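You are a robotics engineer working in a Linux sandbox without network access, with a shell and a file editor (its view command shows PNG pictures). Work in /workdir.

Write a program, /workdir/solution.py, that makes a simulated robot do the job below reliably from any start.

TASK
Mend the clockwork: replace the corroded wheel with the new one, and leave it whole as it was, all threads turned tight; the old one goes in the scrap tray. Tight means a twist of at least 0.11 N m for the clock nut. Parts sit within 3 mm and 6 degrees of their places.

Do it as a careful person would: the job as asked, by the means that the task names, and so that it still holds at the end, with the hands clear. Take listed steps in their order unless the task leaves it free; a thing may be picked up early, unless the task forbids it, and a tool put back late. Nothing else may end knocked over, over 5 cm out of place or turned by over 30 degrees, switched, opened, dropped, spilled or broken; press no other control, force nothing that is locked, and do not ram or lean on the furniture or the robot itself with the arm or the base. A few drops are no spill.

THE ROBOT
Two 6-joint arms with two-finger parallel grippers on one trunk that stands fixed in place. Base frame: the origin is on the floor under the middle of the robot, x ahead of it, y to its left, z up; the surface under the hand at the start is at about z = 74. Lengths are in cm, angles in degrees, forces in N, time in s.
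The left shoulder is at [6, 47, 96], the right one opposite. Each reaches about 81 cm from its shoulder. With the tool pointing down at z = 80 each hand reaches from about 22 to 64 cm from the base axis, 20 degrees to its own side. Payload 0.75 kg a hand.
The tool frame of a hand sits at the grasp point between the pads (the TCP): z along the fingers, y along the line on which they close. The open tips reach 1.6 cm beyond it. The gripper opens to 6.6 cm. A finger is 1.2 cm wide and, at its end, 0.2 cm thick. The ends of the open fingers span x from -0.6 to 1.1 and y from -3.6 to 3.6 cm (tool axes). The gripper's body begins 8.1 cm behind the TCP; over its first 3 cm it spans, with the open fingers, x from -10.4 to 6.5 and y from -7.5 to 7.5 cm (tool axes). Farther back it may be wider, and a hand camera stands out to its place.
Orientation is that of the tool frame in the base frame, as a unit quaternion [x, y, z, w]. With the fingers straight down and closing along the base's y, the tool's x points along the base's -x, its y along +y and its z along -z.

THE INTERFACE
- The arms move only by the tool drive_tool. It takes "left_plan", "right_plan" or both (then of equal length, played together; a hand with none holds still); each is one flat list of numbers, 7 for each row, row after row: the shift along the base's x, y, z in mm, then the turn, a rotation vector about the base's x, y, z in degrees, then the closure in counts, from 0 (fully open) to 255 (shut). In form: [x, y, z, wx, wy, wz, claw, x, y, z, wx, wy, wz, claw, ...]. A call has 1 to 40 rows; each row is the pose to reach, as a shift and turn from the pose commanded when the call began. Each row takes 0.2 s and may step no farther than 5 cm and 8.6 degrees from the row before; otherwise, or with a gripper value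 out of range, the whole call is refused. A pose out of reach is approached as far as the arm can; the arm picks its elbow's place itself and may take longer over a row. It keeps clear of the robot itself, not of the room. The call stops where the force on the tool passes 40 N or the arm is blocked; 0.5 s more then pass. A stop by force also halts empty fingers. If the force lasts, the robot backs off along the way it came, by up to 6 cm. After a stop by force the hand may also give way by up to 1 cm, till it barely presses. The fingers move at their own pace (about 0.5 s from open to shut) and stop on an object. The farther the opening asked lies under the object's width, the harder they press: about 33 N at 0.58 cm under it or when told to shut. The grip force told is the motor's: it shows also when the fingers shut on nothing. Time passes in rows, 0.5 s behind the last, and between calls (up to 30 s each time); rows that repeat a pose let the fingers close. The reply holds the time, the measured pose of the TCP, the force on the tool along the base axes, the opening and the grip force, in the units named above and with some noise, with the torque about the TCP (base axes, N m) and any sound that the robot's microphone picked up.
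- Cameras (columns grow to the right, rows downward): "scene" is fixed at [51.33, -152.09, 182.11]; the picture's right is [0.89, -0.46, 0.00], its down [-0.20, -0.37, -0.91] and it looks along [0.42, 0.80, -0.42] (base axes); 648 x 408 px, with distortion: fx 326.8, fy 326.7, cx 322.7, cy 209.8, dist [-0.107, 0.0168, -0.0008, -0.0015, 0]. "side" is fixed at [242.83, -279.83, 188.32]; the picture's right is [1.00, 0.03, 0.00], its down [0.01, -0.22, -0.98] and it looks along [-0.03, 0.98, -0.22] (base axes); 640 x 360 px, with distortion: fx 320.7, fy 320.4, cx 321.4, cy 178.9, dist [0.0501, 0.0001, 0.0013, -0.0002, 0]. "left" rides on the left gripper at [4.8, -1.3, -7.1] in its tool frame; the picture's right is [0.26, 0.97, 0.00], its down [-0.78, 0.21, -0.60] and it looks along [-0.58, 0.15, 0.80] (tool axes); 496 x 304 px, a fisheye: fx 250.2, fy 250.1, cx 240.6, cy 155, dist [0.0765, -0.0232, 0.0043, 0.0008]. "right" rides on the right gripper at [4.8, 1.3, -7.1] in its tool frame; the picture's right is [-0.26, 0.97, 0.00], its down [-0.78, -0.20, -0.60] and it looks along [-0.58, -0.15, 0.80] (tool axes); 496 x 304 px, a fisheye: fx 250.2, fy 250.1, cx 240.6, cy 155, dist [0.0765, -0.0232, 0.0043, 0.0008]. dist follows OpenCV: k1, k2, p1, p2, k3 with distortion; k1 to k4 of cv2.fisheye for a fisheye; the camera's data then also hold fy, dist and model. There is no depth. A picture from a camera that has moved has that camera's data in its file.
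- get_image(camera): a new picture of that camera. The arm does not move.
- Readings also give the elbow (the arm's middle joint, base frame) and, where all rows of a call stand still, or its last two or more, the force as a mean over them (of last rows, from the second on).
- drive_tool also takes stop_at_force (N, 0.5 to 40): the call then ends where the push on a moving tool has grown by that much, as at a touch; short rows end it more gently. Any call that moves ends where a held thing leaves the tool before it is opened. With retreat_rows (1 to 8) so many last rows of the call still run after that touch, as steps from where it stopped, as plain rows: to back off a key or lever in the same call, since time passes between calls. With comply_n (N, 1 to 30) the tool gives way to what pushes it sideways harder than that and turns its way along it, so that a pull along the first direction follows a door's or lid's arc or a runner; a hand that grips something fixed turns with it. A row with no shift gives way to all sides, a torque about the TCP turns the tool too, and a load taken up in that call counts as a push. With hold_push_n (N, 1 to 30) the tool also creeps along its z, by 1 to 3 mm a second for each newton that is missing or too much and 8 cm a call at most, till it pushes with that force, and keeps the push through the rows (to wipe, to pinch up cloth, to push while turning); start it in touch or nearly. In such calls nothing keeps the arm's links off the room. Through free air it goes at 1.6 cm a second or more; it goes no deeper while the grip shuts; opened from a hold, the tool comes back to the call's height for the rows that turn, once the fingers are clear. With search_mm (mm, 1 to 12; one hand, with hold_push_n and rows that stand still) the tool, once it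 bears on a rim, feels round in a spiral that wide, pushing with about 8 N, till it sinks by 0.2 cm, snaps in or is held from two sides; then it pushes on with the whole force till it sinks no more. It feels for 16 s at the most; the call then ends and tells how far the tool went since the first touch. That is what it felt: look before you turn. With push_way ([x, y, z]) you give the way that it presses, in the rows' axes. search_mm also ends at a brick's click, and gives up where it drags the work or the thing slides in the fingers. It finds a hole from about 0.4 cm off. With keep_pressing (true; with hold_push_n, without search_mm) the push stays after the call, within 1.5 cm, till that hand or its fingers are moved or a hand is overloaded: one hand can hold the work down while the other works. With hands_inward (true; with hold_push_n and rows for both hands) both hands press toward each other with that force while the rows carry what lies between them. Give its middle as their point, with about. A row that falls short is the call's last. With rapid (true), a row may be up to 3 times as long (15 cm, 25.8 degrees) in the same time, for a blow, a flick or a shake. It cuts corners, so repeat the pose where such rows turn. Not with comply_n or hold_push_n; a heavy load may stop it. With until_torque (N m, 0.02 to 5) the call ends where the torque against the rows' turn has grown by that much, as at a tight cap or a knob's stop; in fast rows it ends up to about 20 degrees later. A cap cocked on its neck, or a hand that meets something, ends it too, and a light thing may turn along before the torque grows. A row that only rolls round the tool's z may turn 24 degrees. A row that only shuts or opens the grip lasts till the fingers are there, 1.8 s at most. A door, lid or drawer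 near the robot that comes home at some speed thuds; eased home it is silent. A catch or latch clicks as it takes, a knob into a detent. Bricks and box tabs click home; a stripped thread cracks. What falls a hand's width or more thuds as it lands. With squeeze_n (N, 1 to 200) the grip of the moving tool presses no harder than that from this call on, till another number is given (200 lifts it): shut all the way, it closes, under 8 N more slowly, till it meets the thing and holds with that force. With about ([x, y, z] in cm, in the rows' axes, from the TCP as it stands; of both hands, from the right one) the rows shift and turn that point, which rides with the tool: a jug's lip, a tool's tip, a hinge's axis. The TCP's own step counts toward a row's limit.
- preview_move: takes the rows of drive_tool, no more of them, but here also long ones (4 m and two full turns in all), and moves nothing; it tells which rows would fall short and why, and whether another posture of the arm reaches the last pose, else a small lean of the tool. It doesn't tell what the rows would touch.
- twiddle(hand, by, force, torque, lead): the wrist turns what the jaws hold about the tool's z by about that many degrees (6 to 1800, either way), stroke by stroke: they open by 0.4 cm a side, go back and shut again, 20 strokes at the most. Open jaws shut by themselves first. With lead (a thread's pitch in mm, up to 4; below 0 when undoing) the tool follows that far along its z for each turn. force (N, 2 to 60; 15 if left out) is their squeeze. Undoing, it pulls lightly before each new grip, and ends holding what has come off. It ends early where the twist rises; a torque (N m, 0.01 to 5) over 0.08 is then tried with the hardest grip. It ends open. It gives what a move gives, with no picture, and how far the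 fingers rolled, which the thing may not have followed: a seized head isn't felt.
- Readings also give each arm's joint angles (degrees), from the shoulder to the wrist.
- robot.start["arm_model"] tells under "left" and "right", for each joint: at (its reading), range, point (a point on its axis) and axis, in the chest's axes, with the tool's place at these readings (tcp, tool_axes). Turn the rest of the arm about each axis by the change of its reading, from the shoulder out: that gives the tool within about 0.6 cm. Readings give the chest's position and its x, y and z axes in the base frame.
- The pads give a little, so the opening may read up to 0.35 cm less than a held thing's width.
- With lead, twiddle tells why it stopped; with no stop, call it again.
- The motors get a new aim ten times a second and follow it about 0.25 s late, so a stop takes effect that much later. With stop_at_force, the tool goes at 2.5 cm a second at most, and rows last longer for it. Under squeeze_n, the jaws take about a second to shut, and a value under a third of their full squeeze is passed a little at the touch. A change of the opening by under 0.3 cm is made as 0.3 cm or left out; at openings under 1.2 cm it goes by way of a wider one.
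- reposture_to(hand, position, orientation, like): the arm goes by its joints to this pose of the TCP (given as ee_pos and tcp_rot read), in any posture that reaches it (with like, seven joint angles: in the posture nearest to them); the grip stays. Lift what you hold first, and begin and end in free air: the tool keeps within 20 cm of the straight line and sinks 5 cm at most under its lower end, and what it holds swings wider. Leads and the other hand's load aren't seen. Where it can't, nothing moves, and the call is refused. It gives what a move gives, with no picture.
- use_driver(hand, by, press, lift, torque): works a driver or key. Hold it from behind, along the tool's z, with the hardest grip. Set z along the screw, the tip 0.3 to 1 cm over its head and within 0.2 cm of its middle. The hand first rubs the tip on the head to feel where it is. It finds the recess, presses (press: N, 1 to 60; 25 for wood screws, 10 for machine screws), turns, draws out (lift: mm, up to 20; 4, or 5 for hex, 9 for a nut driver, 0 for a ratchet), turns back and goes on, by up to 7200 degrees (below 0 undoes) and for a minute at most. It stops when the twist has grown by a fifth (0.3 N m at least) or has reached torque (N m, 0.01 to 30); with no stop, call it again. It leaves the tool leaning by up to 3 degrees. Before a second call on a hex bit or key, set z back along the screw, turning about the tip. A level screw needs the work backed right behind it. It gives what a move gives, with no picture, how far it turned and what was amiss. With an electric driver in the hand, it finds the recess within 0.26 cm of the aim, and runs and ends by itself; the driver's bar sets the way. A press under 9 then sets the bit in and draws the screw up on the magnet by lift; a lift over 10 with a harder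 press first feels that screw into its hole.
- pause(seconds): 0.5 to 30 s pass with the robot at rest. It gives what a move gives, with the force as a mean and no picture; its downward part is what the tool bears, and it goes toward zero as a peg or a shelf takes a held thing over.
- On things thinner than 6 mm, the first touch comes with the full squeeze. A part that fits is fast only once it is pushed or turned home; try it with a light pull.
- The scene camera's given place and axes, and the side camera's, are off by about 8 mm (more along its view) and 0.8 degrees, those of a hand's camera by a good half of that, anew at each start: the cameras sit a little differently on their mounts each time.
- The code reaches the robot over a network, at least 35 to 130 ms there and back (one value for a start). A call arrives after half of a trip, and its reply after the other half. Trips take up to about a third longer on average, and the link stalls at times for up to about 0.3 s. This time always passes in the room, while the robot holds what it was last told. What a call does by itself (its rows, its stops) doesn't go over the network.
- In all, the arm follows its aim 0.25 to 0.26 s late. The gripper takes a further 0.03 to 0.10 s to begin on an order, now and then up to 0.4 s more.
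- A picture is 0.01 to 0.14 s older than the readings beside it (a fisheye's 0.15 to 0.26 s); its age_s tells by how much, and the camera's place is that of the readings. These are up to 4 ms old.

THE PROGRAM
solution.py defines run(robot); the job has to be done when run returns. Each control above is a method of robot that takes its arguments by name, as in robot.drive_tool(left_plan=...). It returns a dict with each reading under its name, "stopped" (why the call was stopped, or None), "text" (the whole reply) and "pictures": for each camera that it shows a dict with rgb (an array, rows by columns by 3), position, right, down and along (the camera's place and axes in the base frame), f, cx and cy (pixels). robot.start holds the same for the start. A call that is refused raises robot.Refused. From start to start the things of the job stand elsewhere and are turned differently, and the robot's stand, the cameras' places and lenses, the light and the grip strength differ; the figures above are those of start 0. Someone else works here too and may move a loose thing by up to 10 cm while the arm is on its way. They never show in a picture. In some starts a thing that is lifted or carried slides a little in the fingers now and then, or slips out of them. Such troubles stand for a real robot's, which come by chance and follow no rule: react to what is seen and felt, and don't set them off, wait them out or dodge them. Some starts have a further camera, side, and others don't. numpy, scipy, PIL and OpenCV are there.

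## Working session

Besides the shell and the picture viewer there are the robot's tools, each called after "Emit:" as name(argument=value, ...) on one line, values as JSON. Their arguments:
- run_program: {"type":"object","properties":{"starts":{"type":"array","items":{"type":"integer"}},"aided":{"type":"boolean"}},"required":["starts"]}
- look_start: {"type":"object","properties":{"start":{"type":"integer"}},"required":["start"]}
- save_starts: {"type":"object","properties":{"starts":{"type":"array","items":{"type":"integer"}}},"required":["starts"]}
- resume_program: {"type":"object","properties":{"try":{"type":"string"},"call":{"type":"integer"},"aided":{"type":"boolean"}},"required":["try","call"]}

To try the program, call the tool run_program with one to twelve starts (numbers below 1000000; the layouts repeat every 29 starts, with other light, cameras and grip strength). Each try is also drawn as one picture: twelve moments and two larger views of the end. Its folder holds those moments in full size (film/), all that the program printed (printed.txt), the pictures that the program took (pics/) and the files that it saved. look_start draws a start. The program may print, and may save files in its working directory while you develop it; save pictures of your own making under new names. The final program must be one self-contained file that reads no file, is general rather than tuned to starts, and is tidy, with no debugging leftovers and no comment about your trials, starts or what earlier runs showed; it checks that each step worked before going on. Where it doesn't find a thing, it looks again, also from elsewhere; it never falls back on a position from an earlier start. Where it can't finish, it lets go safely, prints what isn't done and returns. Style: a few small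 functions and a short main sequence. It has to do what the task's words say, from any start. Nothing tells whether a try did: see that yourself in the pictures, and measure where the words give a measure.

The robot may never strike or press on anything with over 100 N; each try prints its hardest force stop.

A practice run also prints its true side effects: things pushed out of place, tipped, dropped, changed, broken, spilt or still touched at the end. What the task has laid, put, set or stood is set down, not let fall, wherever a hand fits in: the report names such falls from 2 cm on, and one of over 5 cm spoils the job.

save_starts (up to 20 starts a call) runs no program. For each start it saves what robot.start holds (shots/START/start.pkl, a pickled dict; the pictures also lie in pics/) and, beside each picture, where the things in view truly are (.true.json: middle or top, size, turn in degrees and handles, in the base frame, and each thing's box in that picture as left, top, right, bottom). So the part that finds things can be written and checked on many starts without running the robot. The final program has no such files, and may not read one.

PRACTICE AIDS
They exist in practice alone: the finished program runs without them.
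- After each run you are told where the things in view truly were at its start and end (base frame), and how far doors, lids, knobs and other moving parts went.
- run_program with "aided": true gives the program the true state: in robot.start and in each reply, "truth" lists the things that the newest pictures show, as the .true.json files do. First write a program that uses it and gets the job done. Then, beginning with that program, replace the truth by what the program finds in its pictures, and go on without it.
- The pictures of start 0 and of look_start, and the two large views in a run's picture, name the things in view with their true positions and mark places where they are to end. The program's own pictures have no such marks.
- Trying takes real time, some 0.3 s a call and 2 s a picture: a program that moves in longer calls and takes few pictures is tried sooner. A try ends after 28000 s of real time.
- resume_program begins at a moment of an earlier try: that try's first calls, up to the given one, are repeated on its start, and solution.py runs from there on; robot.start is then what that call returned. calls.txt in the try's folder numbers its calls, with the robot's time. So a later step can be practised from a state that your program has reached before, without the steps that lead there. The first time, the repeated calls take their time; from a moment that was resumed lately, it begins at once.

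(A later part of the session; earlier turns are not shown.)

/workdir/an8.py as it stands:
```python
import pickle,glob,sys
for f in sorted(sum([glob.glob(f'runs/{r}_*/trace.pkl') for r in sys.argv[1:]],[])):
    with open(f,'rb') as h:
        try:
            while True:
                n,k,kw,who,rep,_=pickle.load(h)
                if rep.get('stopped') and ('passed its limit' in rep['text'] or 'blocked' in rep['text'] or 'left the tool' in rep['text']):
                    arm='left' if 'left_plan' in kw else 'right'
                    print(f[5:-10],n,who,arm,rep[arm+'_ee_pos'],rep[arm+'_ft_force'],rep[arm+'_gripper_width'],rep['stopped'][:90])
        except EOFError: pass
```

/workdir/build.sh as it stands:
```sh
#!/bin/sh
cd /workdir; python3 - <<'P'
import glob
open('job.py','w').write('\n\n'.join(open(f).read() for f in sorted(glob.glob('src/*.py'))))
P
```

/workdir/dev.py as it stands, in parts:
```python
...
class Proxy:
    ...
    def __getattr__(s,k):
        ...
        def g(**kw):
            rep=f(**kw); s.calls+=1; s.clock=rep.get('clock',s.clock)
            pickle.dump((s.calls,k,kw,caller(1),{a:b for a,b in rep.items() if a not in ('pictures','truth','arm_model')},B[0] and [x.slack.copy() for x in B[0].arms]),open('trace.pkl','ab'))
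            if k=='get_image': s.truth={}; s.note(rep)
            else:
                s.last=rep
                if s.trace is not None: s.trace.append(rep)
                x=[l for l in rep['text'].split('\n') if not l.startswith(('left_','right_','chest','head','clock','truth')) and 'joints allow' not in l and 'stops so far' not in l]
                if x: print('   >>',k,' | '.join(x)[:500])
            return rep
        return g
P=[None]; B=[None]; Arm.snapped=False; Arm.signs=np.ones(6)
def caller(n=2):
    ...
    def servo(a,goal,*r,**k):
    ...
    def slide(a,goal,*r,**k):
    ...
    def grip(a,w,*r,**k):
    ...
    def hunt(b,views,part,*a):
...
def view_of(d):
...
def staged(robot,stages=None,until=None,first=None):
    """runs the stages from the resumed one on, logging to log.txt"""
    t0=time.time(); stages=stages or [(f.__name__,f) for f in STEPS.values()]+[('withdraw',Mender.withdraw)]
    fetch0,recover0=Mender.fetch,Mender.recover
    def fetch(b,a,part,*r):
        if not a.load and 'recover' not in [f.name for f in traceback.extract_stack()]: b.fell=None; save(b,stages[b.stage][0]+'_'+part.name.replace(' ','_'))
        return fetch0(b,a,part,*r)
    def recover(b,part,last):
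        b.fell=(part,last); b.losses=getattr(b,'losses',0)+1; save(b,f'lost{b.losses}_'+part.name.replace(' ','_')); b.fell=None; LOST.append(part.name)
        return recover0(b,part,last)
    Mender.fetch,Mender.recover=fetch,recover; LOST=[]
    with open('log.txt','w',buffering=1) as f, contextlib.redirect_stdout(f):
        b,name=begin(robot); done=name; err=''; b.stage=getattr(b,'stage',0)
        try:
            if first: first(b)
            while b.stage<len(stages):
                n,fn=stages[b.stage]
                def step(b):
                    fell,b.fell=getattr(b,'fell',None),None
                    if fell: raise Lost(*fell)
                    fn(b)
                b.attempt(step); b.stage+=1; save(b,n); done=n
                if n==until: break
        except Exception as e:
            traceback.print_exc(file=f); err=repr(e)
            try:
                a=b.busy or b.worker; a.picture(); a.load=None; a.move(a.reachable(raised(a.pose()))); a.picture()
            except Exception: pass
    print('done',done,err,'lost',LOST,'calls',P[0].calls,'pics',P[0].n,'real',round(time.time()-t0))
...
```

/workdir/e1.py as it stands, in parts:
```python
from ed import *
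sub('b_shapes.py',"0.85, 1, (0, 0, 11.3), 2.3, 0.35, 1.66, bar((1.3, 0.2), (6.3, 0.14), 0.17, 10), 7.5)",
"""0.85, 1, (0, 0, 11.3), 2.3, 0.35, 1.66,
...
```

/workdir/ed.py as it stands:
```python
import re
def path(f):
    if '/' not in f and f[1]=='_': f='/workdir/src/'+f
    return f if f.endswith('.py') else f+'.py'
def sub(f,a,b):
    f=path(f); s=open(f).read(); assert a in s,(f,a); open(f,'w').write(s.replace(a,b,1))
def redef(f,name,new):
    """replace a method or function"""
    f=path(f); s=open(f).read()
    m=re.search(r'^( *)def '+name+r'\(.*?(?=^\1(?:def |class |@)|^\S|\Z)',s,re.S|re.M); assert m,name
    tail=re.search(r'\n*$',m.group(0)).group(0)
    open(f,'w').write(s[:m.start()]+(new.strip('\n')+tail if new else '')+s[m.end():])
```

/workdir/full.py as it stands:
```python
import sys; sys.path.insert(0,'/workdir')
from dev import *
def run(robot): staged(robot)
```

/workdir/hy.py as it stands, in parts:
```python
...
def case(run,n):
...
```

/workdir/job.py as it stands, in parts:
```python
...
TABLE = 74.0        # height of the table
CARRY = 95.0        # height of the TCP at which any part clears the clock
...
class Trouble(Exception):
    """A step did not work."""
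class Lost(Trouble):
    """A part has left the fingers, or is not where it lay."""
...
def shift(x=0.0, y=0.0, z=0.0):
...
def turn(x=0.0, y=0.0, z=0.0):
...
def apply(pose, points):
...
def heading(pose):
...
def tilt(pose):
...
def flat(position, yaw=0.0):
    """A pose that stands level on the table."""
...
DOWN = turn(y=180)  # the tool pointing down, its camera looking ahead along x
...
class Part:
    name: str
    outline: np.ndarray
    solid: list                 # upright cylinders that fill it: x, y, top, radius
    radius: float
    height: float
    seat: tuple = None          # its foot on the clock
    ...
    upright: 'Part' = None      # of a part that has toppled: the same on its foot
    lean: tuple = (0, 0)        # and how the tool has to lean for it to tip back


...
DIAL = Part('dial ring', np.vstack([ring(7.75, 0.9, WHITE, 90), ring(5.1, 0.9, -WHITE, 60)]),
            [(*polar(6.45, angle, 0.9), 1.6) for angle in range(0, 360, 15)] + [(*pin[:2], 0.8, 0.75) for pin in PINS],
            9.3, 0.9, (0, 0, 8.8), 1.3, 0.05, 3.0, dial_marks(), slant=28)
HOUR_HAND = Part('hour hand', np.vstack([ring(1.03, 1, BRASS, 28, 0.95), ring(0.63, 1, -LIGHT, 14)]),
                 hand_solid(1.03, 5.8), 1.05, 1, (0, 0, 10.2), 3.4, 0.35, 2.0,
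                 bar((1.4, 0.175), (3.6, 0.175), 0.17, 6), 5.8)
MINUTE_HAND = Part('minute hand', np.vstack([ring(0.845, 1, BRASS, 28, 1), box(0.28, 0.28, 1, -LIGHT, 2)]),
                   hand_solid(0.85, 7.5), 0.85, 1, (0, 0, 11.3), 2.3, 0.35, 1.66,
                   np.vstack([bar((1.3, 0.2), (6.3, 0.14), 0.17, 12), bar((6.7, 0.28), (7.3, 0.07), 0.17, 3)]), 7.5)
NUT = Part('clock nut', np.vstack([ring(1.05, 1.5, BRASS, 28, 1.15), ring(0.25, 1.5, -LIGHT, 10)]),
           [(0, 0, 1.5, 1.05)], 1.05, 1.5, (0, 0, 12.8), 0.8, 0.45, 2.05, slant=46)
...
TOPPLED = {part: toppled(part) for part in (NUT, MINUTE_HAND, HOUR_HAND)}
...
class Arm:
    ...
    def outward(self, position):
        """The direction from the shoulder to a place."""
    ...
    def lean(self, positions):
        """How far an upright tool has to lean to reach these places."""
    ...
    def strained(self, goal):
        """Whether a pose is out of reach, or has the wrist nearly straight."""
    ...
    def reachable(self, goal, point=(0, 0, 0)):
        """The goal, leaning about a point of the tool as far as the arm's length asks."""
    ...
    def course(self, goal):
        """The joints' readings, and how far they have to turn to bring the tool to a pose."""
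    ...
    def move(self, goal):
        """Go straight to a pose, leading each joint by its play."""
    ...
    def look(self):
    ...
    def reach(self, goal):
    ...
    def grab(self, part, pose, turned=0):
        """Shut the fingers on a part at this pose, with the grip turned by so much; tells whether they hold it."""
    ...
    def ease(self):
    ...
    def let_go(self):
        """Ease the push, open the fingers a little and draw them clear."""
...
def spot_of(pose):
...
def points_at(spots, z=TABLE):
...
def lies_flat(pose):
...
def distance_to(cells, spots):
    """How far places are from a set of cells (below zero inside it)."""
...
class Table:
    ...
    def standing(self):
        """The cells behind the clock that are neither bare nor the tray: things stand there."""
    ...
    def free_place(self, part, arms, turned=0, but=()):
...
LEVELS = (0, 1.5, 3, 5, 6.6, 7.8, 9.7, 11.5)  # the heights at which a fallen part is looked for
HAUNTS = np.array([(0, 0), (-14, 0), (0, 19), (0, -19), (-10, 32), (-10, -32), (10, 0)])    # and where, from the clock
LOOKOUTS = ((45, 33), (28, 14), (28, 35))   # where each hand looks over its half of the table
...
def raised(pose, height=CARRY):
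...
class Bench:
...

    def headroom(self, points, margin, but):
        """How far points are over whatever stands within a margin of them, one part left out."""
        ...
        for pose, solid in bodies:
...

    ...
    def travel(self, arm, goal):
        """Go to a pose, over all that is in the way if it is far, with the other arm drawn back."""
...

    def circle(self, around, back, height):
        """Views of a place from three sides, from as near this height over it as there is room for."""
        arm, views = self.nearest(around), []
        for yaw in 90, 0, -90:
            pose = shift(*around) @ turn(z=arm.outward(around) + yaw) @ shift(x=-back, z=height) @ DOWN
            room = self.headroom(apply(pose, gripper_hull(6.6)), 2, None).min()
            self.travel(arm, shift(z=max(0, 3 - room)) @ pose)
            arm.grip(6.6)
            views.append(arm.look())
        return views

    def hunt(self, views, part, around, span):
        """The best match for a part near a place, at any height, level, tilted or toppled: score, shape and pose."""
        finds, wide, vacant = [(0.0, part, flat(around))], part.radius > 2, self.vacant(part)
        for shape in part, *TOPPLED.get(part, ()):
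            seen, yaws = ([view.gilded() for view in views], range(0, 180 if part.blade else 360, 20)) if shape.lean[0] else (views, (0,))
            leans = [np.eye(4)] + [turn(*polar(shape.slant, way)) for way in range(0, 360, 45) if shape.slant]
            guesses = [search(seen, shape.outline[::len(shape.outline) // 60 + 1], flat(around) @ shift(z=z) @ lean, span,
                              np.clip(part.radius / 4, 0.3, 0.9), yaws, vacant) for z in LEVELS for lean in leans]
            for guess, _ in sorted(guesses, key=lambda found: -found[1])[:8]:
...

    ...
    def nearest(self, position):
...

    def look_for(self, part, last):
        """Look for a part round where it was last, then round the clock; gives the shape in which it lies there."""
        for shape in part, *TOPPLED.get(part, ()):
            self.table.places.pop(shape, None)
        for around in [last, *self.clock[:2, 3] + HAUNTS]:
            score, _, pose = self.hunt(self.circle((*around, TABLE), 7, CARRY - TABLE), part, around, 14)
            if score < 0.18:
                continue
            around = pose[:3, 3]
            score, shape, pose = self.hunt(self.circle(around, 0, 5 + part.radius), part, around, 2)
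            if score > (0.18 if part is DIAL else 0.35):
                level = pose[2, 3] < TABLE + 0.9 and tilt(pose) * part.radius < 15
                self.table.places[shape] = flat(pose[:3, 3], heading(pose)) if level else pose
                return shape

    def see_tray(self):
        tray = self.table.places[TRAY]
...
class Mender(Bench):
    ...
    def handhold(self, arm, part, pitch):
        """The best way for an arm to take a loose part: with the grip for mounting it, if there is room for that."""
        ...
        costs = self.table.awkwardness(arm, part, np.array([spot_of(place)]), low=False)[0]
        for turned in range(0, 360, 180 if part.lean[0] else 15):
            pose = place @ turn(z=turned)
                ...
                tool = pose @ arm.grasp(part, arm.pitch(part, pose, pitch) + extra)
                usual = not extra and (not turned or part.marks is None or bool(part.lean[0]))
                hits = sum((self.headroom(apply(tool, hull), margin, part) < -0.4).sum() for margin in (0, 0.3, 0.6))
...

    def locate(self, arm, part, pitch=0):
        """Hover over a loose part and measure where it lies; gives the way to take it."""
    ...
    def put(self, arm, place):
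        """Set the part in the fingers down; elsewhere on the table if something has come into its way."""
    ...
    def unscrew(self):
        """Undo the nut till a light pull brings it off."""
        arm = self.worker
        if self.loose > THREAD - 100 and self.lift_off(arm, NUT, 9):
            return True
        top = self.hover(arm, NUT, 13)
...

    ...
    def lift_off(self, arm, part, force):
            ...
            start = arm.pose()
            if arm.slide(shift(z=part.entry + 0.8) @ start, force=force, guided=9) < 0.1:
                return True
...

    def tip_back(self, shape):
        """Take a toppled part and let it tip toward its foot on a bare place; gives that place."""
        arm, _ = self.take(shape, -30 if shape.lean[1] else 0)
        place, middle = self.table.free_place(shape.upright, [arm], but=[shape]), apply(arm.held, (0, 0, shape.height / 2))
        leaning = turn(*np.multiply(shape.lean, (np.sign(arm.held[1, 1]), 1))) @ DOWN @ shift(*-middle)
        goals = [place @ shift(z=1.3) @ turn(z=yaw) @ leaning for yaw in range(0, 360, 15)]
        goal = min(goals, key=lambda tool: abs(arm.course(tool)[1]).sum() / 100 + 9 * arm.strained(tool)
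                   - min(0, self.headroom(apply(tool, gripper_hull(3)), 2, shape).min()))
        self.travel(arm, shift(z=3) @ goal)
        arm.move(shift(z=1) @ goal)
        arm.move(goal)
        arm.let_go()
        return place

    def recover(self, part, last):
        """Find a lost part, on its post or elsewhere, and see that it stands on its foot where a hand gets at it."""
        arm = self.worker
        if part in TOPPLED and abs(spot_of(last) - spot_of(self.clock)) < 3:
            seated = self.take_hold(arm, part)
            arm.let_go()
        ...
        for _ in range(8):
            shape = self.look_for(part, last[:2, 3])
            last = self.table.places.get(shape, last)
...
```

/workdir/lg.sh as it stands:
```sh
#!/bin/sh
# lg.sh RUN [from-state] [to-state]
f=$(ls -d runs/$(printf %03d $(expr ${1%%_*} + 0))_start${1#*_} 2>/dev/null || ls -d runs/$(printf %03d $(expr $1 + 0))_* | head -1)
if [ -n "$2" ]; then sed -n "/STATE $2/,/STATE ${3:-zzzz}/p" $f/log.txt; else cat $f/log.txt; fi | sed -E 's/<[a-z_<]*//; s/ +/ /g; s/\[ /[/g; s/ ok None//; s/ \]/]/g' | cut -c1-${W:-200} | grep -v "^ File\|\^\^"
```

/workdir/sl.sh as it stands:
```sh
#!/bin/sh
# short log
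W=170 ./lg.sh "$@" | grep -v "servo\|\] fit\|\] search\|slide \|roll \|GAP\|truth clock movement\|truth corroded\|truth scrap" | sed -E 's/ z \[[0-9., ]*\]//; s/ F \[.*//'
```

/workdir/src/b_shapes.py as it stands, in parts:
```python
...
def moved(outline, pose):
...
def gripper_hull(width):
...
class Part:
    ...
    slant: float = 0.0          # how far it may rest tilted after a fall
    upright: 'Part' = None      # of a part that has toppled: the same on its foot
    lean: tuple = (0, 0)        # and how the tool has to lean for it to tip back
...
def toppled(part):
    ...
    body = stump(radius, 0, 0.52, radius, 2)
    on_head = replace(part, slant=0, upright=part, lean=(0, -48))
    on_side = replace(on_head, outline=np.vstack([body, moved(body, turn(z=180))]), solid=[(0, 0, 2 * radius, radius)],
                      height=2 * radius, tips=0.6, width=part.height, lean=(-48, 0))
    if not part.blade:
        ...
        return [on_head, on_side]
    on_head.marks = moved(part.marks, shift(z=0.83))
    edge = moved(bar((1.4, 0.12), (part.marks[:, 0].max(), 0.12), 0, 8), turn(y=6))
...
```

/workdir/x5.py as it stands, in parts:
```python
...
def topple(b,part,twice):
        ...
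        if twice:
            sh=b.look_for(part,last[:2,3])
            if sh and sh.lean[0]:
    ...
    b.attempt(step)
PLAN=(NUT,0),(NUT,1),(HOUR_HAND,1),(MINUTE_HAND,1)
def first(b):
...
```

```bash
cd /workdir && python3 - <<'E'
from ed import *
sub('g_work',"arm.slide(shift(z=part.entry + 0.8) @ start, force=force, guided=9)","arm.slide(shift(z=part.entry + 0.6 + part.radius / 5) @ start, force=force, guided=9)")
sub('b_shapes',"    upright: 'Part' = None ","    grips: tuple = tuple(range(0, 360, 15))     # by how much the grip may be turned\n    upright: 'Part' = None ")
sub('b_shapes',"upright=part, lean=(0, -48))","upright=part, lean=(0, -52))")
sub('b_shapes',"width=part.height, lean=(-48, 0))","width=part.height, grips=(0, 180), lean=(-48, 0))")
sub('b_shapes',"    on_head.marks = moved(part.marks, shift(z=0.83))","    on_head.marks, on_head.grips = moved(part.marks, shift(z=0.83)), (0, 30, 150, 180, 210, 330)")
sub('g_work',"for turned in range(0, 360, 180 if part.lean[0] else 15):","for turned in part.grips:")
redef('g_work','take','')
redef('g_work','pick','''
    def take(self, arm, part, pitch):
        """Lift a loose part; gives the hold."""
        hold, place = self.locate(arm, part, pitch), self.table.places[part]
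        arm.grip(part.width + 1.6)
        arm.servo(hold.tool @ shift(z=-1), near=0.2)
        if part.height <= 1 and lies_flat(place):    # feel for the table, to hold a low part by its whole height
            arm.slide(shift(z=-1) @ hold.tool, force=4.5)
            arm.ease()
        else:
            arm.reach(hold.tool @ shift(z=0.4 * (part is DIAL)))
        if not arm.grab(part, place, hold.turned):
            raise Lost(part, place)
        arm.move(shift(z=4.5) @ hold.tool)
        return hold

    def pick(self, arm, part, pitch=0):
        """Take a loose part with its usual grip; one that lies badly for that is laid anew first."""
        for _ in range(6):
            taker = min(self.arms, key=lambda other: self.handhold(other, part, pitch).cost + 60 * (other is not arm))
            hold = self.take(taker, part, pitch)
            if taker is arm and hold.usual and (part.upright or lies_flat(self.table.places[part])):
                arm.look()
                return
            self.put(taker, self.table.free_place(part, {taker, arm}, hold.turned))
        raise Trouble(f'the {part.name} could not be taken')
''')
sub('g_work',"        arm, _ = self.take(shape, -30 if shape.lean[1] else 0)\n","        arm = self.worker\n        self.pick(arm, shape, -35 if shape.lean[1] else 0)\n")
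redef('f_bench','circle','''
    def circle(self, around, back, height):
        """Views of a place from three sides, from as near this height over it as there is room for."""
        arm, views = self.nearest(around), []
        for yaw in 90, 0, -90:
            pose = shift(*around) @ turn(z=arm.outward(around) + yaw) @ shift(x=-back, z=height) @ DOWN
            hull = apply(arm.reachable(pose), gripper_hull(6.6))
            hemmed_in = distance_to(self.table.standing(), hull @ (1, 1j, 0)).min() < 1
            self.travel(arm, raised(pose) if hemmed_in else shift(z=max(0, 3 - self.headroom(hull, 2).min())) @ pose)
            arm.grip(6.6)
            views.append(arm.look())
        return views
''')
sub('f_bench',"def headroom(self, points, margin, but):","def headroom(self, points, margin, but=None):")
sub('f_bench',"def hunt(self, views, part, around, span):","def hunt(self, views, part, around, span, levels):")
sub('f_bench',"near a place, at any height, level,","near a place, at these levels, upright,")
sub('f_bench',"flat(around) @ shift(z=z) @ lean","shift(*around) @ shift(z=z) @ lean")
sub('f_bench',"for z in LEVELS for lean","for z in levels for lean")
redef('f_bench','look_for','''
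    def look_for(self, part, last):
        """Look for a part round where it was last, then round the clock; gives the shape in which it lies there."""
        for shape in part, *TOPPLED.get(part, ()):
            self.table.places.pop(shape, None)
        for around in points_at([spot_of(last), *spot_of(self.clock) + HAUNTS]):
            score, _, pose = self.hunt(self.circle(around, 7, CARRY - TABLE), part, around, 14, LEVELS)
            if score < 0.18:
                continue
            views = self.circle(pose[:3, 3], 0, 5 + part.radius)
            score, shape, pose = self.hunt(views, part, pose[:3, 3], 2, np.linspace(-1.4, 1.4, 8))
            if score > (0.18 if part is DIAL else 0.35):
                level = pose[2, 3] < TABLE + 0.9 and tilt(pose) * part.radius < 15
                self.table.places[shape] = flat(pose[:3, 3], heading(pose)) if level else pose
                return shape
''')
sub('f_bench',"np.array([(0, 0), (-14, 0), (0, 19), (0, -19), (-10, 32), (-10, -32), (10, 0)])","np.array([0, -14, 19j, -19j, -10 + 32j, -10 - 32j, 10])")
sub('g_work',"self.look_for(part, last[:2, 3])","self.look_for(part, last)")
sub('x5.py',"b.look_for(part,last[:2,3])","b.look_for(part,last)")
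sub('x5.py',"PLAN=(NUT,0),(NUT,1),(HOUR_HAND,1),(MINUTE_HAND,1)","PLAN=(MINUTE_HAND,1),(MINUTE_HAND,1); LIMIT[0]=1300")
sub('dev.py',"            rep=f(**kw); s.calls+=1;","            if time.time()-T0>LIMIT[0]: raise RuntimeError('time')\n            rep=f(**kw); s.calls+=1;")
sub('dev.py',"P=[None];","T0=time.time(); LIMIT=[5000]; P=[None];")
E
./build.sh; cp x5.py solution.py; cat > t21.py <<'E'
from hy import *
for run,ns in ('58_78',(18,48,4,62,111,69)),('56_78',(4,31,44)):
  for n in ns:
    b,part,S,args,t=case(run,n); sc,sh,p=b.hunt([view_of(s) for s in S],part,*args,np.linspace(-1.4,1.4,8))
    print(n,sh,'%.2f'%sc,p[:3,3],'yaw %.0f tilt %.0f'%(heading(p),tilt(p)),t and (t['centre'],t['yaw']+90,t['tilt']))
E
python3 t21.py
```

```text
18 clock nut#1 0.84 [ 41.44 -52.48  74.2 ] yaw -165 tilt 4 ([42.0, -52.8, 75.0], -76.0, 90)
48 clock nut#1 0.80 [ 41.39 -52.51  74.25] yaw -166 tilt 1 ([42.0, -52.8, 75.0], -76.0, 90)
4 clock nut#1 0.54 [ 41.61 -53.28  74.12] yaw 95 tilt 6 ([41.8, -53.3, 75.0], 185.0, 90)
62 clock nut#1 0.62 [ 40.95 -53.43  74.13] yaw -81 tilt 14 ([41.6, -53.2, 75.0], -82.0, 90)
111 minute hand#0 0.46 [ 46.19 -32.64  74.65] yaw 76 tilt 22 ([47.5, -29.7, 75.6], 240.0, 123)
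69 clock nut 0.74 [ 41.2  -52.49  74.65] yaw 10 tilt 46 ([42.1, -53.0, 75.0], -4.0, 46)
4 clock nut#1 0.74 [ 41.92 -54.06  74.17] yaw 95 tilt 7 ([42.2, -54.0, 75.0], -85.0, 90)
31 clock nut#1 0.60 [ 41.86 -54.17  74.15] yaw 95 tilt 12 ([42.2, -54.0, 75.0], -85.0, 90)
44 clock nut#1 0.63 [ 41.94 -54.12  74.09] yaw 95 tilt 10 ([42.2, -54.0, 75.0], -85.0, 90)
```

Emit:
resume_program(try="054_start78", call=269, aided=true)

```text
start 78: the program ran to its end; ended at 1134 s after 354 calls; force stops 0; side effects: none; picture: runs/059_start78/film.png
truly, at the start (base frame, cm): clock movement middle [44.7, -12.4, 80.8], turned -36.0 degrees; hour wheel middle [44.7, -12.4, 83.3], turned -36.0 degrees; new wheel middle [44.1, 19.8, 74.9], turned 92.0 degrees; dial ring middle [45.1, -11.9, 83.2], turned -36.0 degrees; minute hand middle [46.7, -9.8, 85.8], turned -36.0 degrees; hour hand middle [46.1, -10.6, 84.7], turned -36.0 degrees; clock nut middle [44.7, -12.4, 87.1], turned -36.0 degrees; corroded wheel middle [40.5, -13.1, 81.7], turned -36.0 degrees; scrap tray top [52.0, -46.0, 74.4], turned -90.0 degrees; scrap tray middle [52.0, -46.0, 75.2], turned -90.0 degrees
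truly, at the end (base frame, cm): clock movement middle [44.7, -12.4, 80.8], turned -36.0 degrees; hour wheel middle [44.7, -12.4, 83.3], turned -36.0 degrees; new wheel middle [44.1, 19.8, 74.9], turned 92.0 degrees; dial ring middle [45.1, -11.9, 83.2], turned -36.0 degrees; minute hand middle [47.8, -32.1, 77.9], turned -123.0 degrees; hour hand middle [35.6, -48.3, 74.5], turned -96.0 degrees; clock nut middle [41.5, -53.1, 74.7], turned -69.0 degrees; corroded wheel middle [40.5, -13.1, 81.7], turned -36.0 degrees; scrap tray top [52.0, -46.0, 74.4], turned -90.0 degrees; scrap tray middle [52.0, -46.0, 75.2], turned -90.0 degrees
done strip_dial_ring RuntimeError('time') lost ['minute hand', 'minute hand'] calls 354 pics 48 real 890
```

```bash
cd /workdir; ./sl.sh 59_78 | grep -v "^ truth" | cut -c1-130 | head -60
```

```text
resumed /workdir/runs/054_start78/state_strip_dial_ring.pkl
##### topple minute hand
 HOLD right minute hand#0 hits 0 cost 4.4 turned 0 usual True tilt 35
 grip grab 1.65 33.2 N at [47.19 -32.46 75.2]
 >> drive_tool stopped in row 4 (right hand): the held thing left the tool; the commanded pose is now the measured one
=== STATE lost1_minute_hand t=384.2 calls 23
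 [1] HUNT minute hand 0.74 [45.54 -33.23 73.93] yaw 9 tilt 2 (34s) truth [49.3, -32.9, 74.5] yaw 9 tilt 0
 [4] HUNT minute hand 0.83 [45.44 -33.26 74.11] yaw 8 tilt 1 (11s) truth [49.3, -32.9, 74.5] yaw 9 tilt 0
##### topple minute hand
 HOLD right minute hand#0 hits 0 cost 4.4 turned 0 usual True tilt 35
 grip grab 1.65 33.6 N at [46.71 -32.97 75.22]
 [9] HUNT minute hand#1 0.40 [47.12 -30.99 74.33] yaw 70 tilt 12 (32s) truth [48.9, -28.2, 74.6] yaw -23 tilt 90
 [12] HUNT minute hand#1 0.60 [47.06 -31.13 74.29] yaw 67 tilt 4 (11s) truth [48.9, -28.2, 74.6] yaw -23 tilt 90
 HOLD right minute hand#1 hits 0 cost 0.6 turned 0 usual True tilt 0
 grip grab 0.91 33.1 N at [46.85 -30.93 76.22]
=== STATE lost2_minute_hand t=636.8 calls 138
 [17] HUNT minute hand 0.64 [46.48 -32.6 74.07] yaw 69 tilt 7 (33s) truth [48.3, -29.7, 74.2] yaw 249 tilt 173
 [20] HUNT minute hand#0 0.82 [46.41 -32.74 74.26] yaw 69 tilt 8 (11s) truth [48.3, -29.7, 74.2] yaw 249 tilt 173
 HOLD right minute hand#0 hits 0 cost 13.3 turned 210 usual False tilt 20
 grip grab 1.57 33.2 N at [46.74 -33.64 75.42]
 HOLD right minute hand#0 hits 0 cost 11.8 turned 330 usual False tilt 20
 grip grab 1.57 33.2 N at [46.78 -34.61 75.38]
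 HOLD right minute hand#0 hits 0 cost 4.6 turned 0 usual True tilt 35
 grip grab 1.65 33.2 N at [46.21 -32.19 75.19]
 [27] HUNT minute hand#2 0.21 [46.49 -32.84 74.09] yaw -149 tilt 7 (30s) truth [47.8, -32.1, 77.9] yaw -33 tilt 90
 [30] HUNT minute hand#2 0.22 [46.48 -32.97 74.21] yaw -99 tilt 5 (10s) truth [47.8, -32.1, 77.9] yaw -33 tilt 90
 [33] HUNT minute hand#2 0.25 [31.36 -12.28 80.12] yaw -127 tilt 4 (24s) truth [47.8, -32.1, 77.9] yaw -33 tilt 90
 [36] HUNT minute hand 0.09 [30.78 -12.31 79.48] yaw 92 tilt 15 (10s) truth [47.8, -32.1, 77.9] yaw -33 tilt 90
 [39] HUNT minute hand#2 0.19 [39.84 -24.94 81.79] yaw 148 tilt 6 (24s) truth [47.8, -32.1, 77.9] yaw -33 tilt 90
 [42] HUNT minute hand#2 0.07 [41.27 -26.01 83.48] yaw 152 tilt 2 (10s) truth [47.8, -32.1, 77.9] yaw -33 tilt 90
 [45] HUNT minute hand#2 0.12 [40.44 0.9 80.74] yaw 54 tilt 10 (31s) truth [47.8, -32.1, 77.9] yaw -33 tilt 90
Traceback (most recent call last):
RuntimeError: time
```

```bash
cd /workdir && python3 - <<'E'
from ed import *
sub('b_shapes',"    lean: tuple = (0, 0)        # and how the tool has to lean for it to tip back","    on_side: bool = False       # whether it lies on its side rather than its head")
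sub('b_shapes',"upright=part, lean=(0, -52))","upright=part)")
sub('b_shapes',"grips=(0, 180), lean=(-48, 0))","grips=(0, 180), on_side=True)")
sub('f_bench',"if shape.lean[0] else","if shape.on_side else")
sub('g_work',"bool(part.lean[0])","part.on_side")
redef('g_work','tip_back','''
    def tip_back(self, shape):
        """Take a toppled part and let it tip a quarter turn toward its foot on a bare place; gives that place."""
        arm = self.worker
        self.pick(arm, shape, 0 if shape.on_side else -35)
        place = self.table.free_place(shape, [arm])
        lean = turn(x=-48 * np.sign(arm.held[1, 1])) if shape.on_side else turn(x=-18 * arm.side) @ turn(y=-50)
        tool = lean @ DOWN @ shift(*-apply(arm.held, (0, 0, shape.height / 2)))

        def cost(goal):
            room = self.headroom(apply(goal, gripper_hull(3)), 2, shape).min()
            return abs(arm.course(goal)[1]).sum() / 100 + 9 * arm.strained(goal) - min(0, room)

        goal = min((place @ shift(z=1.4) @ turn(z=yaw) @ tool for yaw in range(0, 360, 15)), key=cost)
        for height in 3, 1, 0:
            self.travel(arm, shift(z=height) @ goal)
        arm.let_go()
        return place
''')
E
grep -n "lean\[" src/*.py; ./build.sh; python3 - <<'E'
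from job import *
# which way raises the camera?
for side in (1,-1): print(side, apply(turn(x=-18*side)@turn(y=-50)@DOWN,(4.75,-1.3*side,-7.1)), apply(turn(x=18*side)@turn(y=-50)@DOWN,(4.75,-1.3*side,-7.1)))
E
sed -i 's/^    t0=time.time(); stages/    global T0; T0=t0=time.time(); stages/' dev.py; cp full.py solution.py
```

```text
1 [-8.49215669 -0.95050774  1.28152633] [-8.49215669 -1.5222392   0.47808215]
-1 [-8.49215669  0.95050774  1.28152633] [-8.49215669  1.5222392   0.47808215]
```

Emit:
run_program(starts=[85,86,87,88,89,90,91,92,93,94,95,96], aided=true)

```text
start 85: the program ran to its end; ended at 1174 s after 953 calls; force stops 0; side effects: none; picture: runs/060_start85/film.png
truly, at the start (base frame, cm): clock movement middle [40.6, -10.4, 80.8], turned -110.0 degrees; hour wheel middle [40.6, -10.4, 83.3], turned -110.0 degrees; new wheel middle [34.0, 12.7, 74.9], turned -108.0 degrees; dial ring middle [41.3, -10.6, 83.2], turned -110.0 degrees; minute hand middle [43.7, -11.5, 85.8], turned -110.0 degrees; hour hand middle [42.8, -11.2, 84.7], turned -110.0 degrees; clock nut middle [40.6, -10.4, 87.1], turned -110.0 degrees; corroded wheel middle [38.9, -6.6, 81.7], turned -110.0 degrees; scrap tray top [47.0, -51.0, 74.4], turned -90.0 degrees; scrap tray middle [47.0, -51.0, 75.2], turned -90.0 degrees; leaflet middle [69.1, 9.5, 87.3], turned 90.0 degrees; leaflet middle [68.4, -51.9, 87.3], turned -85.0 degrees
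truly, at the end (base frame, cm): clock movement middle [40.6, -10.4, 80.8], turned -110.0 degrees; hour wheel middle [40.7, -10.4, 83.3], turned -114.0 degrees; new wheel middle [38.9, -6.6, 81.7], turned -69.0 degrees; dial ring middle [41.3, -10.6, 83.2], turned -110.0 degrees; minute hand middle [43.7, -11.6, 85.8], turned -111.0 degrees; hour hand middle [42.8, -11.2, 84.7], turned -110.0 degrees; clock nut middle [40.6, -10.4, 87.1], turned -115.0 degrees; corroded wheel middle [47.3, -50.7, 75.3], turned 61.0 degrees; scrap tray top [47.0, -51.0, 74.4], turned -90.0 degrees; scrap tray middle [47.0, -51.0, 75.2], turned -90.0 degrees
done withdraw  lost [] calls 953 pics 81 real 1716

start 86: the program ran to its end; ended at 1216 s after 1056 calls; force stops 0; side effects: none; picture: runs/060_start86/film.png
truly, at the start (base frame, cm): clock movement middle [42.4, 6.5, 80.8], turned -110.0 degrees; hour wheel middle [42.4, 6.5, 83.3], turned -110.0 degrees; new wheel middle [53.5, 33.5, 74.9], turned -44.0 degrees; dial ring middle [43.0, 6.3, 83.2], turned -110.0 degrees; corroded wheel middle [40.6, 10.3, 81.7], turned -110.0 degrees; scrap tray top [52.0, -36.0, 74.4], turned -90.0 degrees
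truly, at the end (base frame, cm): clock movement middle [42.3, 6.5, 80.8], turned -110.0 degrees; hour wheel middle [42.4, 6.5, 83.3], turned -103.0 degrees; new wheel middle [40.6, 10.3, 81.7], turned -23.0 degrees; dial ring middle [43.0, 6.2, 83.2], turned -110.0 degrees; minute hand middle [45.4, 5.3, 85.8], turned -112.0 degrees; hour hand middle [44.5, 5.7, 84.7], turned -110.0 degrees; clock nut middle [42.3, 6.5, 87.1], turned -28.0 degrees; corroded wheel middle [52.3, -35.9, 75.3], turned -86.0 degrees; scrap tray top [52.0, -36.0, 74.4], turned -90.0 degrees; scrap tray middle [52.0, -36.0, 75.2], turned -90.0 degrees
done withdraw  lost [] calls 1056 pics 84 real 1797

start 87: the program ran to its end; ended at 1227 s after 1071 calls; force stops 0; side effects: none; picture: runs/060_start87/film.png
truly, at the start (base frame, cm): clock movement middle [46.3, -5.0, 80.8], turned -74.0 degrees; hour wheel middle [46.3, -5.0, 83.3], turned -74.0 degrees; new wheel middle [53.9, 20.1, 74.9], turned 165.0 degrees; dial ring middle [47.0, -4.8, 83.2], turned -74.0 degrees; minute hand middle [49.5, -4.1, 85.8], turned -74.0 degrees; hour hand middle [48.5, -4.3, 84.7], turned -74.0 degrees; clock nut middle [46.3, -5.0, 87.1], turned -74.0 degrees; corroded wheel middle [42.6, -2.9, 81.7], turned -74.0 degrees; scrap tray top [52.0, -36.0, 74.4], turned -90.0 degrees; scrap tray middle [52.0, -36.0, 75.2], turned -90.0 degrees; leaflet middle [71.9, -32.8, 87.3], turned -91.0 degrees
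truly, at the end (base frame, cm): clock movement middle [46.3, -5.0, 80.8], turned -74.0 degrees; hour wheel middle [46.3, -4.9, 83.3], turned -80.0 degrees; new wheel middle [42.6, -3.0, 81.7], turned 107.0 degrees; dial ring middle [46.9, -4.7, 83.2], turned -74.0 degrees; minute hand middle [49.5, -4.1, 85.8], turned -74.0 degrees; clock nut middle [46.3, -5.0, 87.1], turned 60.0 degrees; corroded wheel middle [52.3, -36.1, 75.3], turned 45.0 degrees; scrap tray top [52.0, -36.0, 74.4], turned -90.0 degrees; scrap tray middle [52.0, -36.0, 75.2], turned -90.0 degrees
done withdraw  lost ['clock nut'] calls 1071 pics 83 real 1779

start 88: the program ran to its end; ended at 1043 s after 897 calls; force stops 0; side effects: none; picture: runs/060_start88/film.png
truly, at the start (base frame, cm): clock movement middle [41.0, -3.7, 80.8], turned -95.0 degrees; hour wheel middle [41.0, -3.7, 83.3], turned -95.0 degrees; new wheel middle [52.5, 14.0, 74.9], turned 88.0 degrees; dial ring middle [41.7, -3.8, 83.2], turned -95.0 degrees; minute hand middle [44.3, -4.0, 85.8], turned -95.0 degrees; hour hand middle [43.4, -3.9, 84.7], turned -95.0 degrees; clock nut middle [41.0, -3.7, 87.1], turned -95.0 degrees; corroded wheel middle [38.4, -0.5, 81.7], turned -95.0 degrees; scrap tray top [47.0, -41.0, 74.4], turned -90.0 degrees; leaflet middle [69.1, 19.5, 87.3], turned 90.0 degrees
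truly, at the end (base frame, cm): clock movement middle [41.0, -3.8, 80.8], turned -95.0 degrees; hour wheel middle [41.0, -3.7, 83.3], turned -95.0 degrees; new wheel middle [38.2, -0.5, 81.7], turned -157.0 degrees; dial ring middle [41.7, -3.8, 83.2], turned -95.0 degrees; minute hand middle [44.2, -4.1, 85.8], turned -96.0 degrees; hour hand middle [43.3, -4.0, 84.7], turned -95.0 degrees; clock nut middle [41.0, -3.8, 87.1], turned -76.0 degrees; corroded wheel middle [47.3, -41.0, 75.3], turned -135.0 degrees; scrap tray top [47.0, -41.0, 74.4], turned -90.0 degrees; scrap tray middle [47.0, -41.0, 75.2], turned -90.0 degrees; leaflet middle [65.9, -39.9, 87.3], turned -92.0 degrees
done withdraw  lost [] calls 897 pics 74 real 1553

start 89: the program ran to its end; ended at 1298 s after 1023 calls; force stops 0; side effects: none; picture: runs/060_start89/film.png
truly, at the start (base frame, cm): clock movement middle [45.8, 8.0, 80.8], turned -143.0 degrees; hour wheel middle [45.8, 8.0, 83.3], turned -143.0 degrees; new wheel middle [55.8, 36.3, 74.9], turned -13.0 degrees; dial ring middle [46.2, 7.4, 83.2], turned -143.0 degrees; minute hand middle [47.8, 5.4, 85.8], turned -143.0 degrees; hour hand middle [47.2, 6.1, 84.7], turned -143.0 degrees; clock nut middle [45.8, 8.0, 87.1], turned -143.0 degrees; corroded wheel middle [46.4, 12.1, 81.7], turned -143.0 degrees; scrap tray top [52.0, -36.0, 74.4], turned -90.0 degrees; scrap tray middle [52.0, -36.0, 75.2], turned -90.0 degrees
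truly, at the end (base frame, cm): clock movement middle [45.8, 8.0, 80.8], turned -143.0 degrees; hour wheel middle [45.8, 8.0, 83.3], turned -137.0 degrees; new wheel middle [46.4, 12.1, 81.7], turned -21.0 degrees; dial ring middle [46.2, 7.4, 83.2], turned -143.0 degrees; minute hand middle [47.8, 5.3, 85.8], turned -143.0 degrees; hour hand middle [47.2, 6.1, 84.7], turned -142.0 degrees; clock nut middle [45.8, 8.0, 87.1], turned -137.0 degrees; corroded wheel middle [52.5, -36.4, 75.3], turned -150.0 degrees; scrap tray top [52.0, -36.0, 74.4], turned -90.0 degrees; scrap tray middle [52.0, -36.0, 75.2], turned -90.0 degrees
done withdraw  lost ['hour hand'] calls 1023 pics 87 real 1833

start 90: the program ran to its end; ended at 1104 s after 896 calls; force stops 0; side effects: none; picture: runs/060_start90/film.png
truly, at the start (base frame, cm): clock movement middle [43.0, -9.1, 80.8], turned -108.0 degrees; hour wheel middle [43.0, -9.1, 83.3], turned -108.0 degrees; new wheel middle [37.1, 14.3, 74.9], turned -37.0 degrees; dial ring middle [43.6, -9.3, 83.2], turned -108.0 degrees; minute hand middle [46.1, -10.1, 85.8], turned -108.0 degrees; hour hand middle [45.2, -9.8, 84.7], turned -108.0 degrees; clock nut middle [43.0, -9.1, 87.1], turned -108.0 degrees; corroded wheel middle [41.1, -5.4, 81.7], turned -108.0 degrees; scrap tray top [52.0, -36.0, 74.4], turned -90.0 degrees; scrap tray middle [52.0, -36.0, 75.2], turned -90.0 degrees
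truly, at the end (base frame, cm): clock movement middle [43.0, -9.1, 80.8], turned -108.0 degrees; hour wheel middle [43.0, -9.1, 83.3], turned -113.0 degrees; new wheel middle [41.1, -5.3, 81.7], turned 5.0 degrees; dial ring middle [43.7, -9.3, 83.2], turned -108.0 degrees; minute hand middle [46.1, -10.2, 85.8], turned -109.0 degrees; hour hand middle [45.2, -9.7, 84.7], turned -106.0 degrees; clock nut middle [43.0, -9.1, 87.1], turned -120.0 degrees; corroded wheel middle [52.1, -36.0, 75.3], turned -179.0 degrees; scrap tray top [52.0, -36.0, 74.4], turned -90.0 degrees; scrap tray middle [52.0, -36.0, 75.2], turned -90.0 degrees
truly, parts that move: wool winder cone turns from 0 (shut) to 360 (open) degrees: 0 at the start, 0 to 0 on the way, 0 at the end
done withdraw  lost [] calls 896 pics 76 real 1583

start 91: the program ran to its end; ended at 1189 s after 952 calls; force stops 0; side effects: none; picture: runs/060_start91/film.png
truly, at the start (base frame, cm): clock movement middle [44.1, 7.9, 80.8], turned -95.0 degrees; hour wheel middle [44.1, 7.9, 83.3], turned -95.0 degrees; new wheel middle [50.2, -10.3, 74.9], turned 84.0 degrees; dial ring middle [44.8, 7.9, 83.2], turned -95.0 degrees; minute hand middle [47.4, 7.6, 85.8], turned -95.0 degrees; hour hand middle [46.5, 7.7, 84.7], turned -95.0 degrees; clock nut middle [44.1, 7.9, 87.1], turned -95.0 degrees; corroded wheel middle [41.4, 11.1, 81.7], turned -95.0 degrees; scrap tray top [57.0, -41.0, 74.4], turned -90.0 degrees
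truly, at the end (base frame, cm): clock movement middle [44.1, 7.9, 80.8], turned -95.0 degrees; hour wheel middle [44.2, 7.9, 83.3], turned -100.0 degrees; new wheel middle [41.5, 11.1, 81.7], turned 109.0 degrees; dial ring middle [44.8, 7.8, 83.2], turned -95.0 degrees; minute hand middle [47.4, 7.6, 85.8], turned -96.0 degrees; hour hand middle [46.5, 7.7, 84.7], turned -95.0 degrees; clock nut middle [44.1, 7.9, 87.1], turned -127.0 degrees; corroded wheel middle [57.4, -40.8, 75.3], turned -163.0 degrees; scrap tray top [57.0, -41.0, 74.4], turned -90.0 degrees; scrap tray middle [57.0, -41.0, 75.2], turned -90.0 degrees
done withdraw  lost [] calls 952 pics 81 real 1709

start 92: the program ran to its end; ended at 1122 s after 931 calls; force stops 0; side effects: none; picture: runs/060_start92/film.png
truly, at the start (base frame, cm): clock movement middle [45.3, 9.9, 80.8], turned -44.0 degrees; hour wheel middle [45.3, 9.9, 83.3], turned -44.0 degrees; new wheel middle [46.8, 34.1, 74.9], turned -75.0 degrees; dial ring middle [45.8, 10.3, 83.2], turned -44.0 degrees; minute hand middle [47.6, 12.2, 85.8], turned -44.0 degrees; hour hand middle [46.9, 11.5, 84.7], turned -44.0 degrees; clock nut middle [45.3, 9.9, 87.1], turned -44.0 degrees; corroded wheel middle [41.1, 9.8, 81.7], turned -44.0 degrees; scrap tray top [52.0, -36.0, 74.4], turned -90.0 degrees
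truly, at the end (base frame, cm): clock movement middle [45.3, 9.9, 80.8], turned -44.0 degrees; hour wheel middle [45.3, 9.9, 83.3], turned -47.0 degrees; new wheel middle [41.1, 9.8, 81.7], turned -60.0 degrees; dial ring middle [45.8, 10.3, 83.2], turned -44.0 degrees; minute hand middle [47.6, 12.2, 85.8], turned -45.0 degrees; hour hand middle [46.9, 11.5, 84.7], turned -44.0 degrees; clock nut middle [45.3, 9.9, 87.1], turned -10.0 degrees; corroded wheel middle [52.4, -36.2, 75.3], turned -149.0 degrees; scrap tray top [52.0, -36.0, 74.4], turned -90.0 degrees; scrap tray middle [52.0, -36.0, 75.2], turned -90.0 degrees
done withdraw  lost [] calls 931 pics 79 real 1623

start 93: the program ran to its end; ended at 1061 s after 904 calls; force stops 0; side effects: none; picture: runs/060_start93/film.png
truly, at the start (base frame, cm): clock movement middle [42.8, -8.0, 80.8], turned -109.0 degrees; hour wheel middle [42.8, -8.0, 83.3], turned -109.0 degrees; new wheel middle [37.0, 13.7, 74.9], turned 179.0 degrees; dial ring middle [43.5, -8.2, 83.2], turned -109.0 degrees; minute hand middle [46.0, -9.0, 85.8], turned -109.0 degrees; hour hand middle [45.0, -8.7, 84.7], turned -109.0 degrees; clock nut middle [42.8, -8.0, 87.1], turned -109.0 degrees; corroded wheel middle [41.0, -4.2, 81.7], turned -109.0 degrees; scrap tray top [47.0, -36.0, 74.4], turned -90.0 degrees; scrap tray middle [47.0, -36.0, 75.2], turned -90.0 degrees; leaflet middle [69.9, -35.6, 87.3], turned -91.0 degrees; leaflet middle [69.1, 24.5, 87.3], turned 90.0 degrees
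truly, at the end (base frame, cm): clock movement middle [42.8, -8.0, 80.8], turned -109.0 degrees; hour wheel middle [42.9, -7.9, 83.3], turned -115.0 degrees; new wheel middle [41.0, -4.2, 81.7], turned 159.0 degrees; dial ring middle [43.5, -8.2, 83.2], turned -109.0 degrees; minute hand middle [46.0, -9.0, 85.8], turned -109.0 degrees; hour hand middle [45.0, -8.7, 84.7], turned -110.0 degrees; clock nut middle [42.8, -8.0, 87.1], turned -108.0 degrees; corroded wheel middle [47.0, -36.0, 75.3], turned 136.0 degrees; scrap tray top [47.0, -36.0, 74.4], turned -90.0 degrees; scrap tray middle [47.0, -36.0, 75.2], turned -90.0 degrees
truly, parts that move: wool winder cone turns from 0 (shut) to 360 (open) degrees: 0 at the start, 0 to 0 on the way, 0 at the end
done withdraw  lost [] calls 904 pics 76 real 1601

start 94: the program ran to its end; ended at 1121 s after 931 calls; force stops 0; side effects: none; picture: runs/060_start94/film.png
truly, at the start (base frame, cm): clock movement middle [46.9, 8.3, 80.8], turned -56.0 degrees; hour wheel middle [46.9, 8.3, 83.3], turned -56.0 degrees; new wheel middle [42.0, 32.9, 74.9], turned -167.0 degrees; dial ring middle [47.4, 8.7, 83.2], turned -56.0 degrees; minute hand middle [49.6, 10.1, 85.8], turned -56.0 degrees; hour hand middle [48.8, 9.6, 84.7], turned -56.0 degrees; scrap tray top [52.0, -36.0, 74.4], turned -90.0 degrees
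truly, at the end (base frame, cm): clock movement middle [46.9, 8.3, 80.8], turned -56.0 degrees; hour wheel middle [46.9, 8.3, 83.3], turned -62.0 degrees; new wheel middle [42.8, 9.1, 81.7], turned -161.0 degrees; dial ring middle [47.5, 8.6, 83.2], turned -56.0 degrees; minute hand middle [49.6, 10.2, 85.8], turned -55.0 degrees; hour hand middle [48.8, 9.6, 84.7], turned -55.0 degrees; clock nut middle [46.9, 8.3, 87.1], turned -72.0 degrees; corroded wheel middle [52.1, -36.0, 75.3], turned -150.0 degrees; scrap tray top [52.0, -36.0, 74.4], turned -90.0 degrees; scrap tray middle [52.0, -36.0, 75.2], turned -90.0 degrees
done withdraw  lost [] calls 931 pics 78 real 1628

start 95: the program ran to its end; ended at 1349 s after 1085 calls; force stops 0; side effects: none; picture: runs/060_start95/film.png
truly, at the start (base frame, cm): clock movement middle [44.3, -8.8, 80.8], turned -47.0 degrees; hour wheel middle [44.3, -8.8, 83.3], turned -47.0 degrees; new wheel middle [52.7, 19.6, 74.9], turned 127.0 degrees; dial ring middle [44.8, -8.3, 83.2], turned -47.0 degrees; minute hand middle [46.7, -6.5, 85.8], turned -47.0 degrees; hour hand middle [46.0, -7.2, 84.7], turned -47.0 degrees; clock nut middle [44.3, -8.8, 87.1], turned -47.0 degrees; corroded wheel middle [40.1, -8.6, 81.7], turned -47.0 degrees; scrap tray top [52.0, -46.0, 74.4], turned -90.0 degrees; scrap tray middle [52.0, -46.0, 75.2], turned -90.0 degrees; leaflet middle [72.0, -34.9, 87.3], turned -90.0 degrees
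truly, at the end (base frame, cm): clock movement middle [44.3, -8.8, 80.8], turned -47.0 degrees; hour wheel middle [44.3, -8.7, 83.3], turned -47.0 degrees; new wheel middle [40.1, -8.6, 81.7], turned 94.0 degrees; dial ring middle [44.8, -8.3, 83.2], turned -47.0 degrees; minute hand middle [46.7, -6.5, 85.8], turned -47.0 degrees; hour hand middle [46.0, -7.2, 84.7], turned -47.0 degrees; clock nut middle [44.3, -8.8, 87.1], turned -37.0 degrees; corroded wheel middle [52.3, -46.0, 75.3], turned -10.0 degrees; scrap tray top [52.0, -46.0, 74.4], turned -90.0 degrees; scrap tray middle [52.0, -46.0, 75.2], turned -90.0 degrees
done withdraw  lost ['hour hand'] calls 1085 pics 92 real 1914

start 96: the program ran to its end; ended at 1335 s after 1130 calls; force stops 0; side effects: none; picture: runs/060_start96/film.png
truly, at the start (base frame, cm): clock movement middle [46.7, -8.8, 80.8], turned -146.0 degrees; hour wheel middle [46.7, -8.8, 83.3], turned -146.0 degrees; new wheel middle [42.6, 15.5, 74.9], turned -60.0 degrees; dial ring middle [47.0, -9.4, 83.2], turned -146.0 degrees; minute hand middle [48.5, -11.5, 85.8], turned -146.0 degrees; hour hand middle [48.0, -10.7, 84.7], turned -146.0 degrees; clock nut middle [46.7, -8.8, 87.1], turned -146.0 degrees; corroded wheel middle [47.5, -4.7, 81.7], turned -146.0 degrees; scrap tray top [52.0, -36.0, 74.4], turned -90.0 degrees
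truly, at the end (base frame, cm): clock movement middle [46.6, -8.8, 80.8], turned -146.0 degrees; hour wheel middle [46.6, -8.8, 83.3], turned -156.0 degrees; new wheel middle [47.4, -4.7, 81.7], turned -53.0 degrees; dial ring middle [47.0, -9.4, 83.2], turned -145.0 degrees; minute hand middle [48.4, -11.6, 85.8], turned -146.0 degrees; hour hand middle [48.0, -10.7, 84.7], turned -144.0 degrees; clock nut middle [46.6, -8.8, 87.1], turned -161.0 degrees; corroded wheel middle [52.1, -36.2, 75.3], turned 136.0 degrees; scrap tray top [52.0, -36.0, 74.4], turned -90.0 degrees; scrap tray middle [52.0, -36.0, 75.2], turned -90.0 degrees
done withdraw  lost ['dial ring'] calls 1130 pics 87 real 1949
```

```bash
cd /workdir && cp -r src old/src_060 && awk 'length>120{print FILENAME": "FNR": "$0}' src/*.py; python3 -m pyflakes job.py 2>&1 | head; python3 an8.py 60 | cut -c1-170 | head -20; python3 an9.py 60 | cut -c1-200 | tail -15
```

```text
src/b_shapes.py: 78:     slices = [(1.6, -0.35, 0.66, 0, 0.2), (-3, -2, 1.6, 0.46, 2.25), (-4.6, -2.6, 2.4, 0.6, 3), (-6.3, -2, 2.6, 0.7, 3.4)]
src/b_shapes.py: 126:         on_side.outline = on_side.marks = np.vstack([np.delete(on_side.outline, [3, 4, 5], 0), stump(0.65, 0.55, 0.97, radius, 1)])
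src/e_table.py: 76:         tall = self.standing() | (abs(CELLS - spot_of(self.clock)) < low * (9 if part.tips < 0.5 else 2)) | (CELLS.real < 16)
src/e_table.py: 102:             cost += awkward.min(1, keepdims=True) if part.marks is None else np.maximum(awkward, np.roll(awkward, -turned // 15, 1))
src/f_bench.py: 58:         poses = [frame(arm.kinematics(start + arm.offsets + part * way)[0][:3, :3], (here + part * (goal - here))[:3, 3])
src/f_bench.py: 166:         clock, share = fit([(view, self.clock_outline(view))], before, before @ MIDDLE, (0.5, 0.5, 0.1, 0.15, 0.15, 0.3))
src/f_bench.py: 201:         """The best match for a part near a place, at these levels, upright, tilted or toppled: score, shape and pose."""
src/f_bench.py: 204:             seen, yaws = ([view.gilded() for view in views], range(0, 180 if part.blade else 360, 20)) if shape.on_side else (views, (0,))
src/f_bench.py: 206:             guesses = [search(seen, shape.outline[::len(shape.outline) // 60 + 1], shift(*around) @ shift(z=z) @ lean, span,
src/g_work.py: 218:                 if arm.slide(shift(z=-0.3) @ goal, foot, 7 if part is DIAL else 4.5, part.entry + 0.3) < 0.75 or part is DIAL:
src/g_work.py: 233:         pitches = {arm: max(arm.pitch(wheel, pose) for pose in (self.seat(arm, wheel), self.table.facing(arm, wheel, place)))
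src/g_work.py: 239:         pitches = {arm: max(arm.pitch(wheel, self.table.facing(arm, wheel, pose)) for pose in (self.table.places[wheel], place))
src/g_work.py: 287:             left = [arm.slide(shift(z=-1) @ top, force=force, guided=1.4) for force in (10, 17, 24, 30) if not arm.snapped]
python3.13: No module named pyflakes
```

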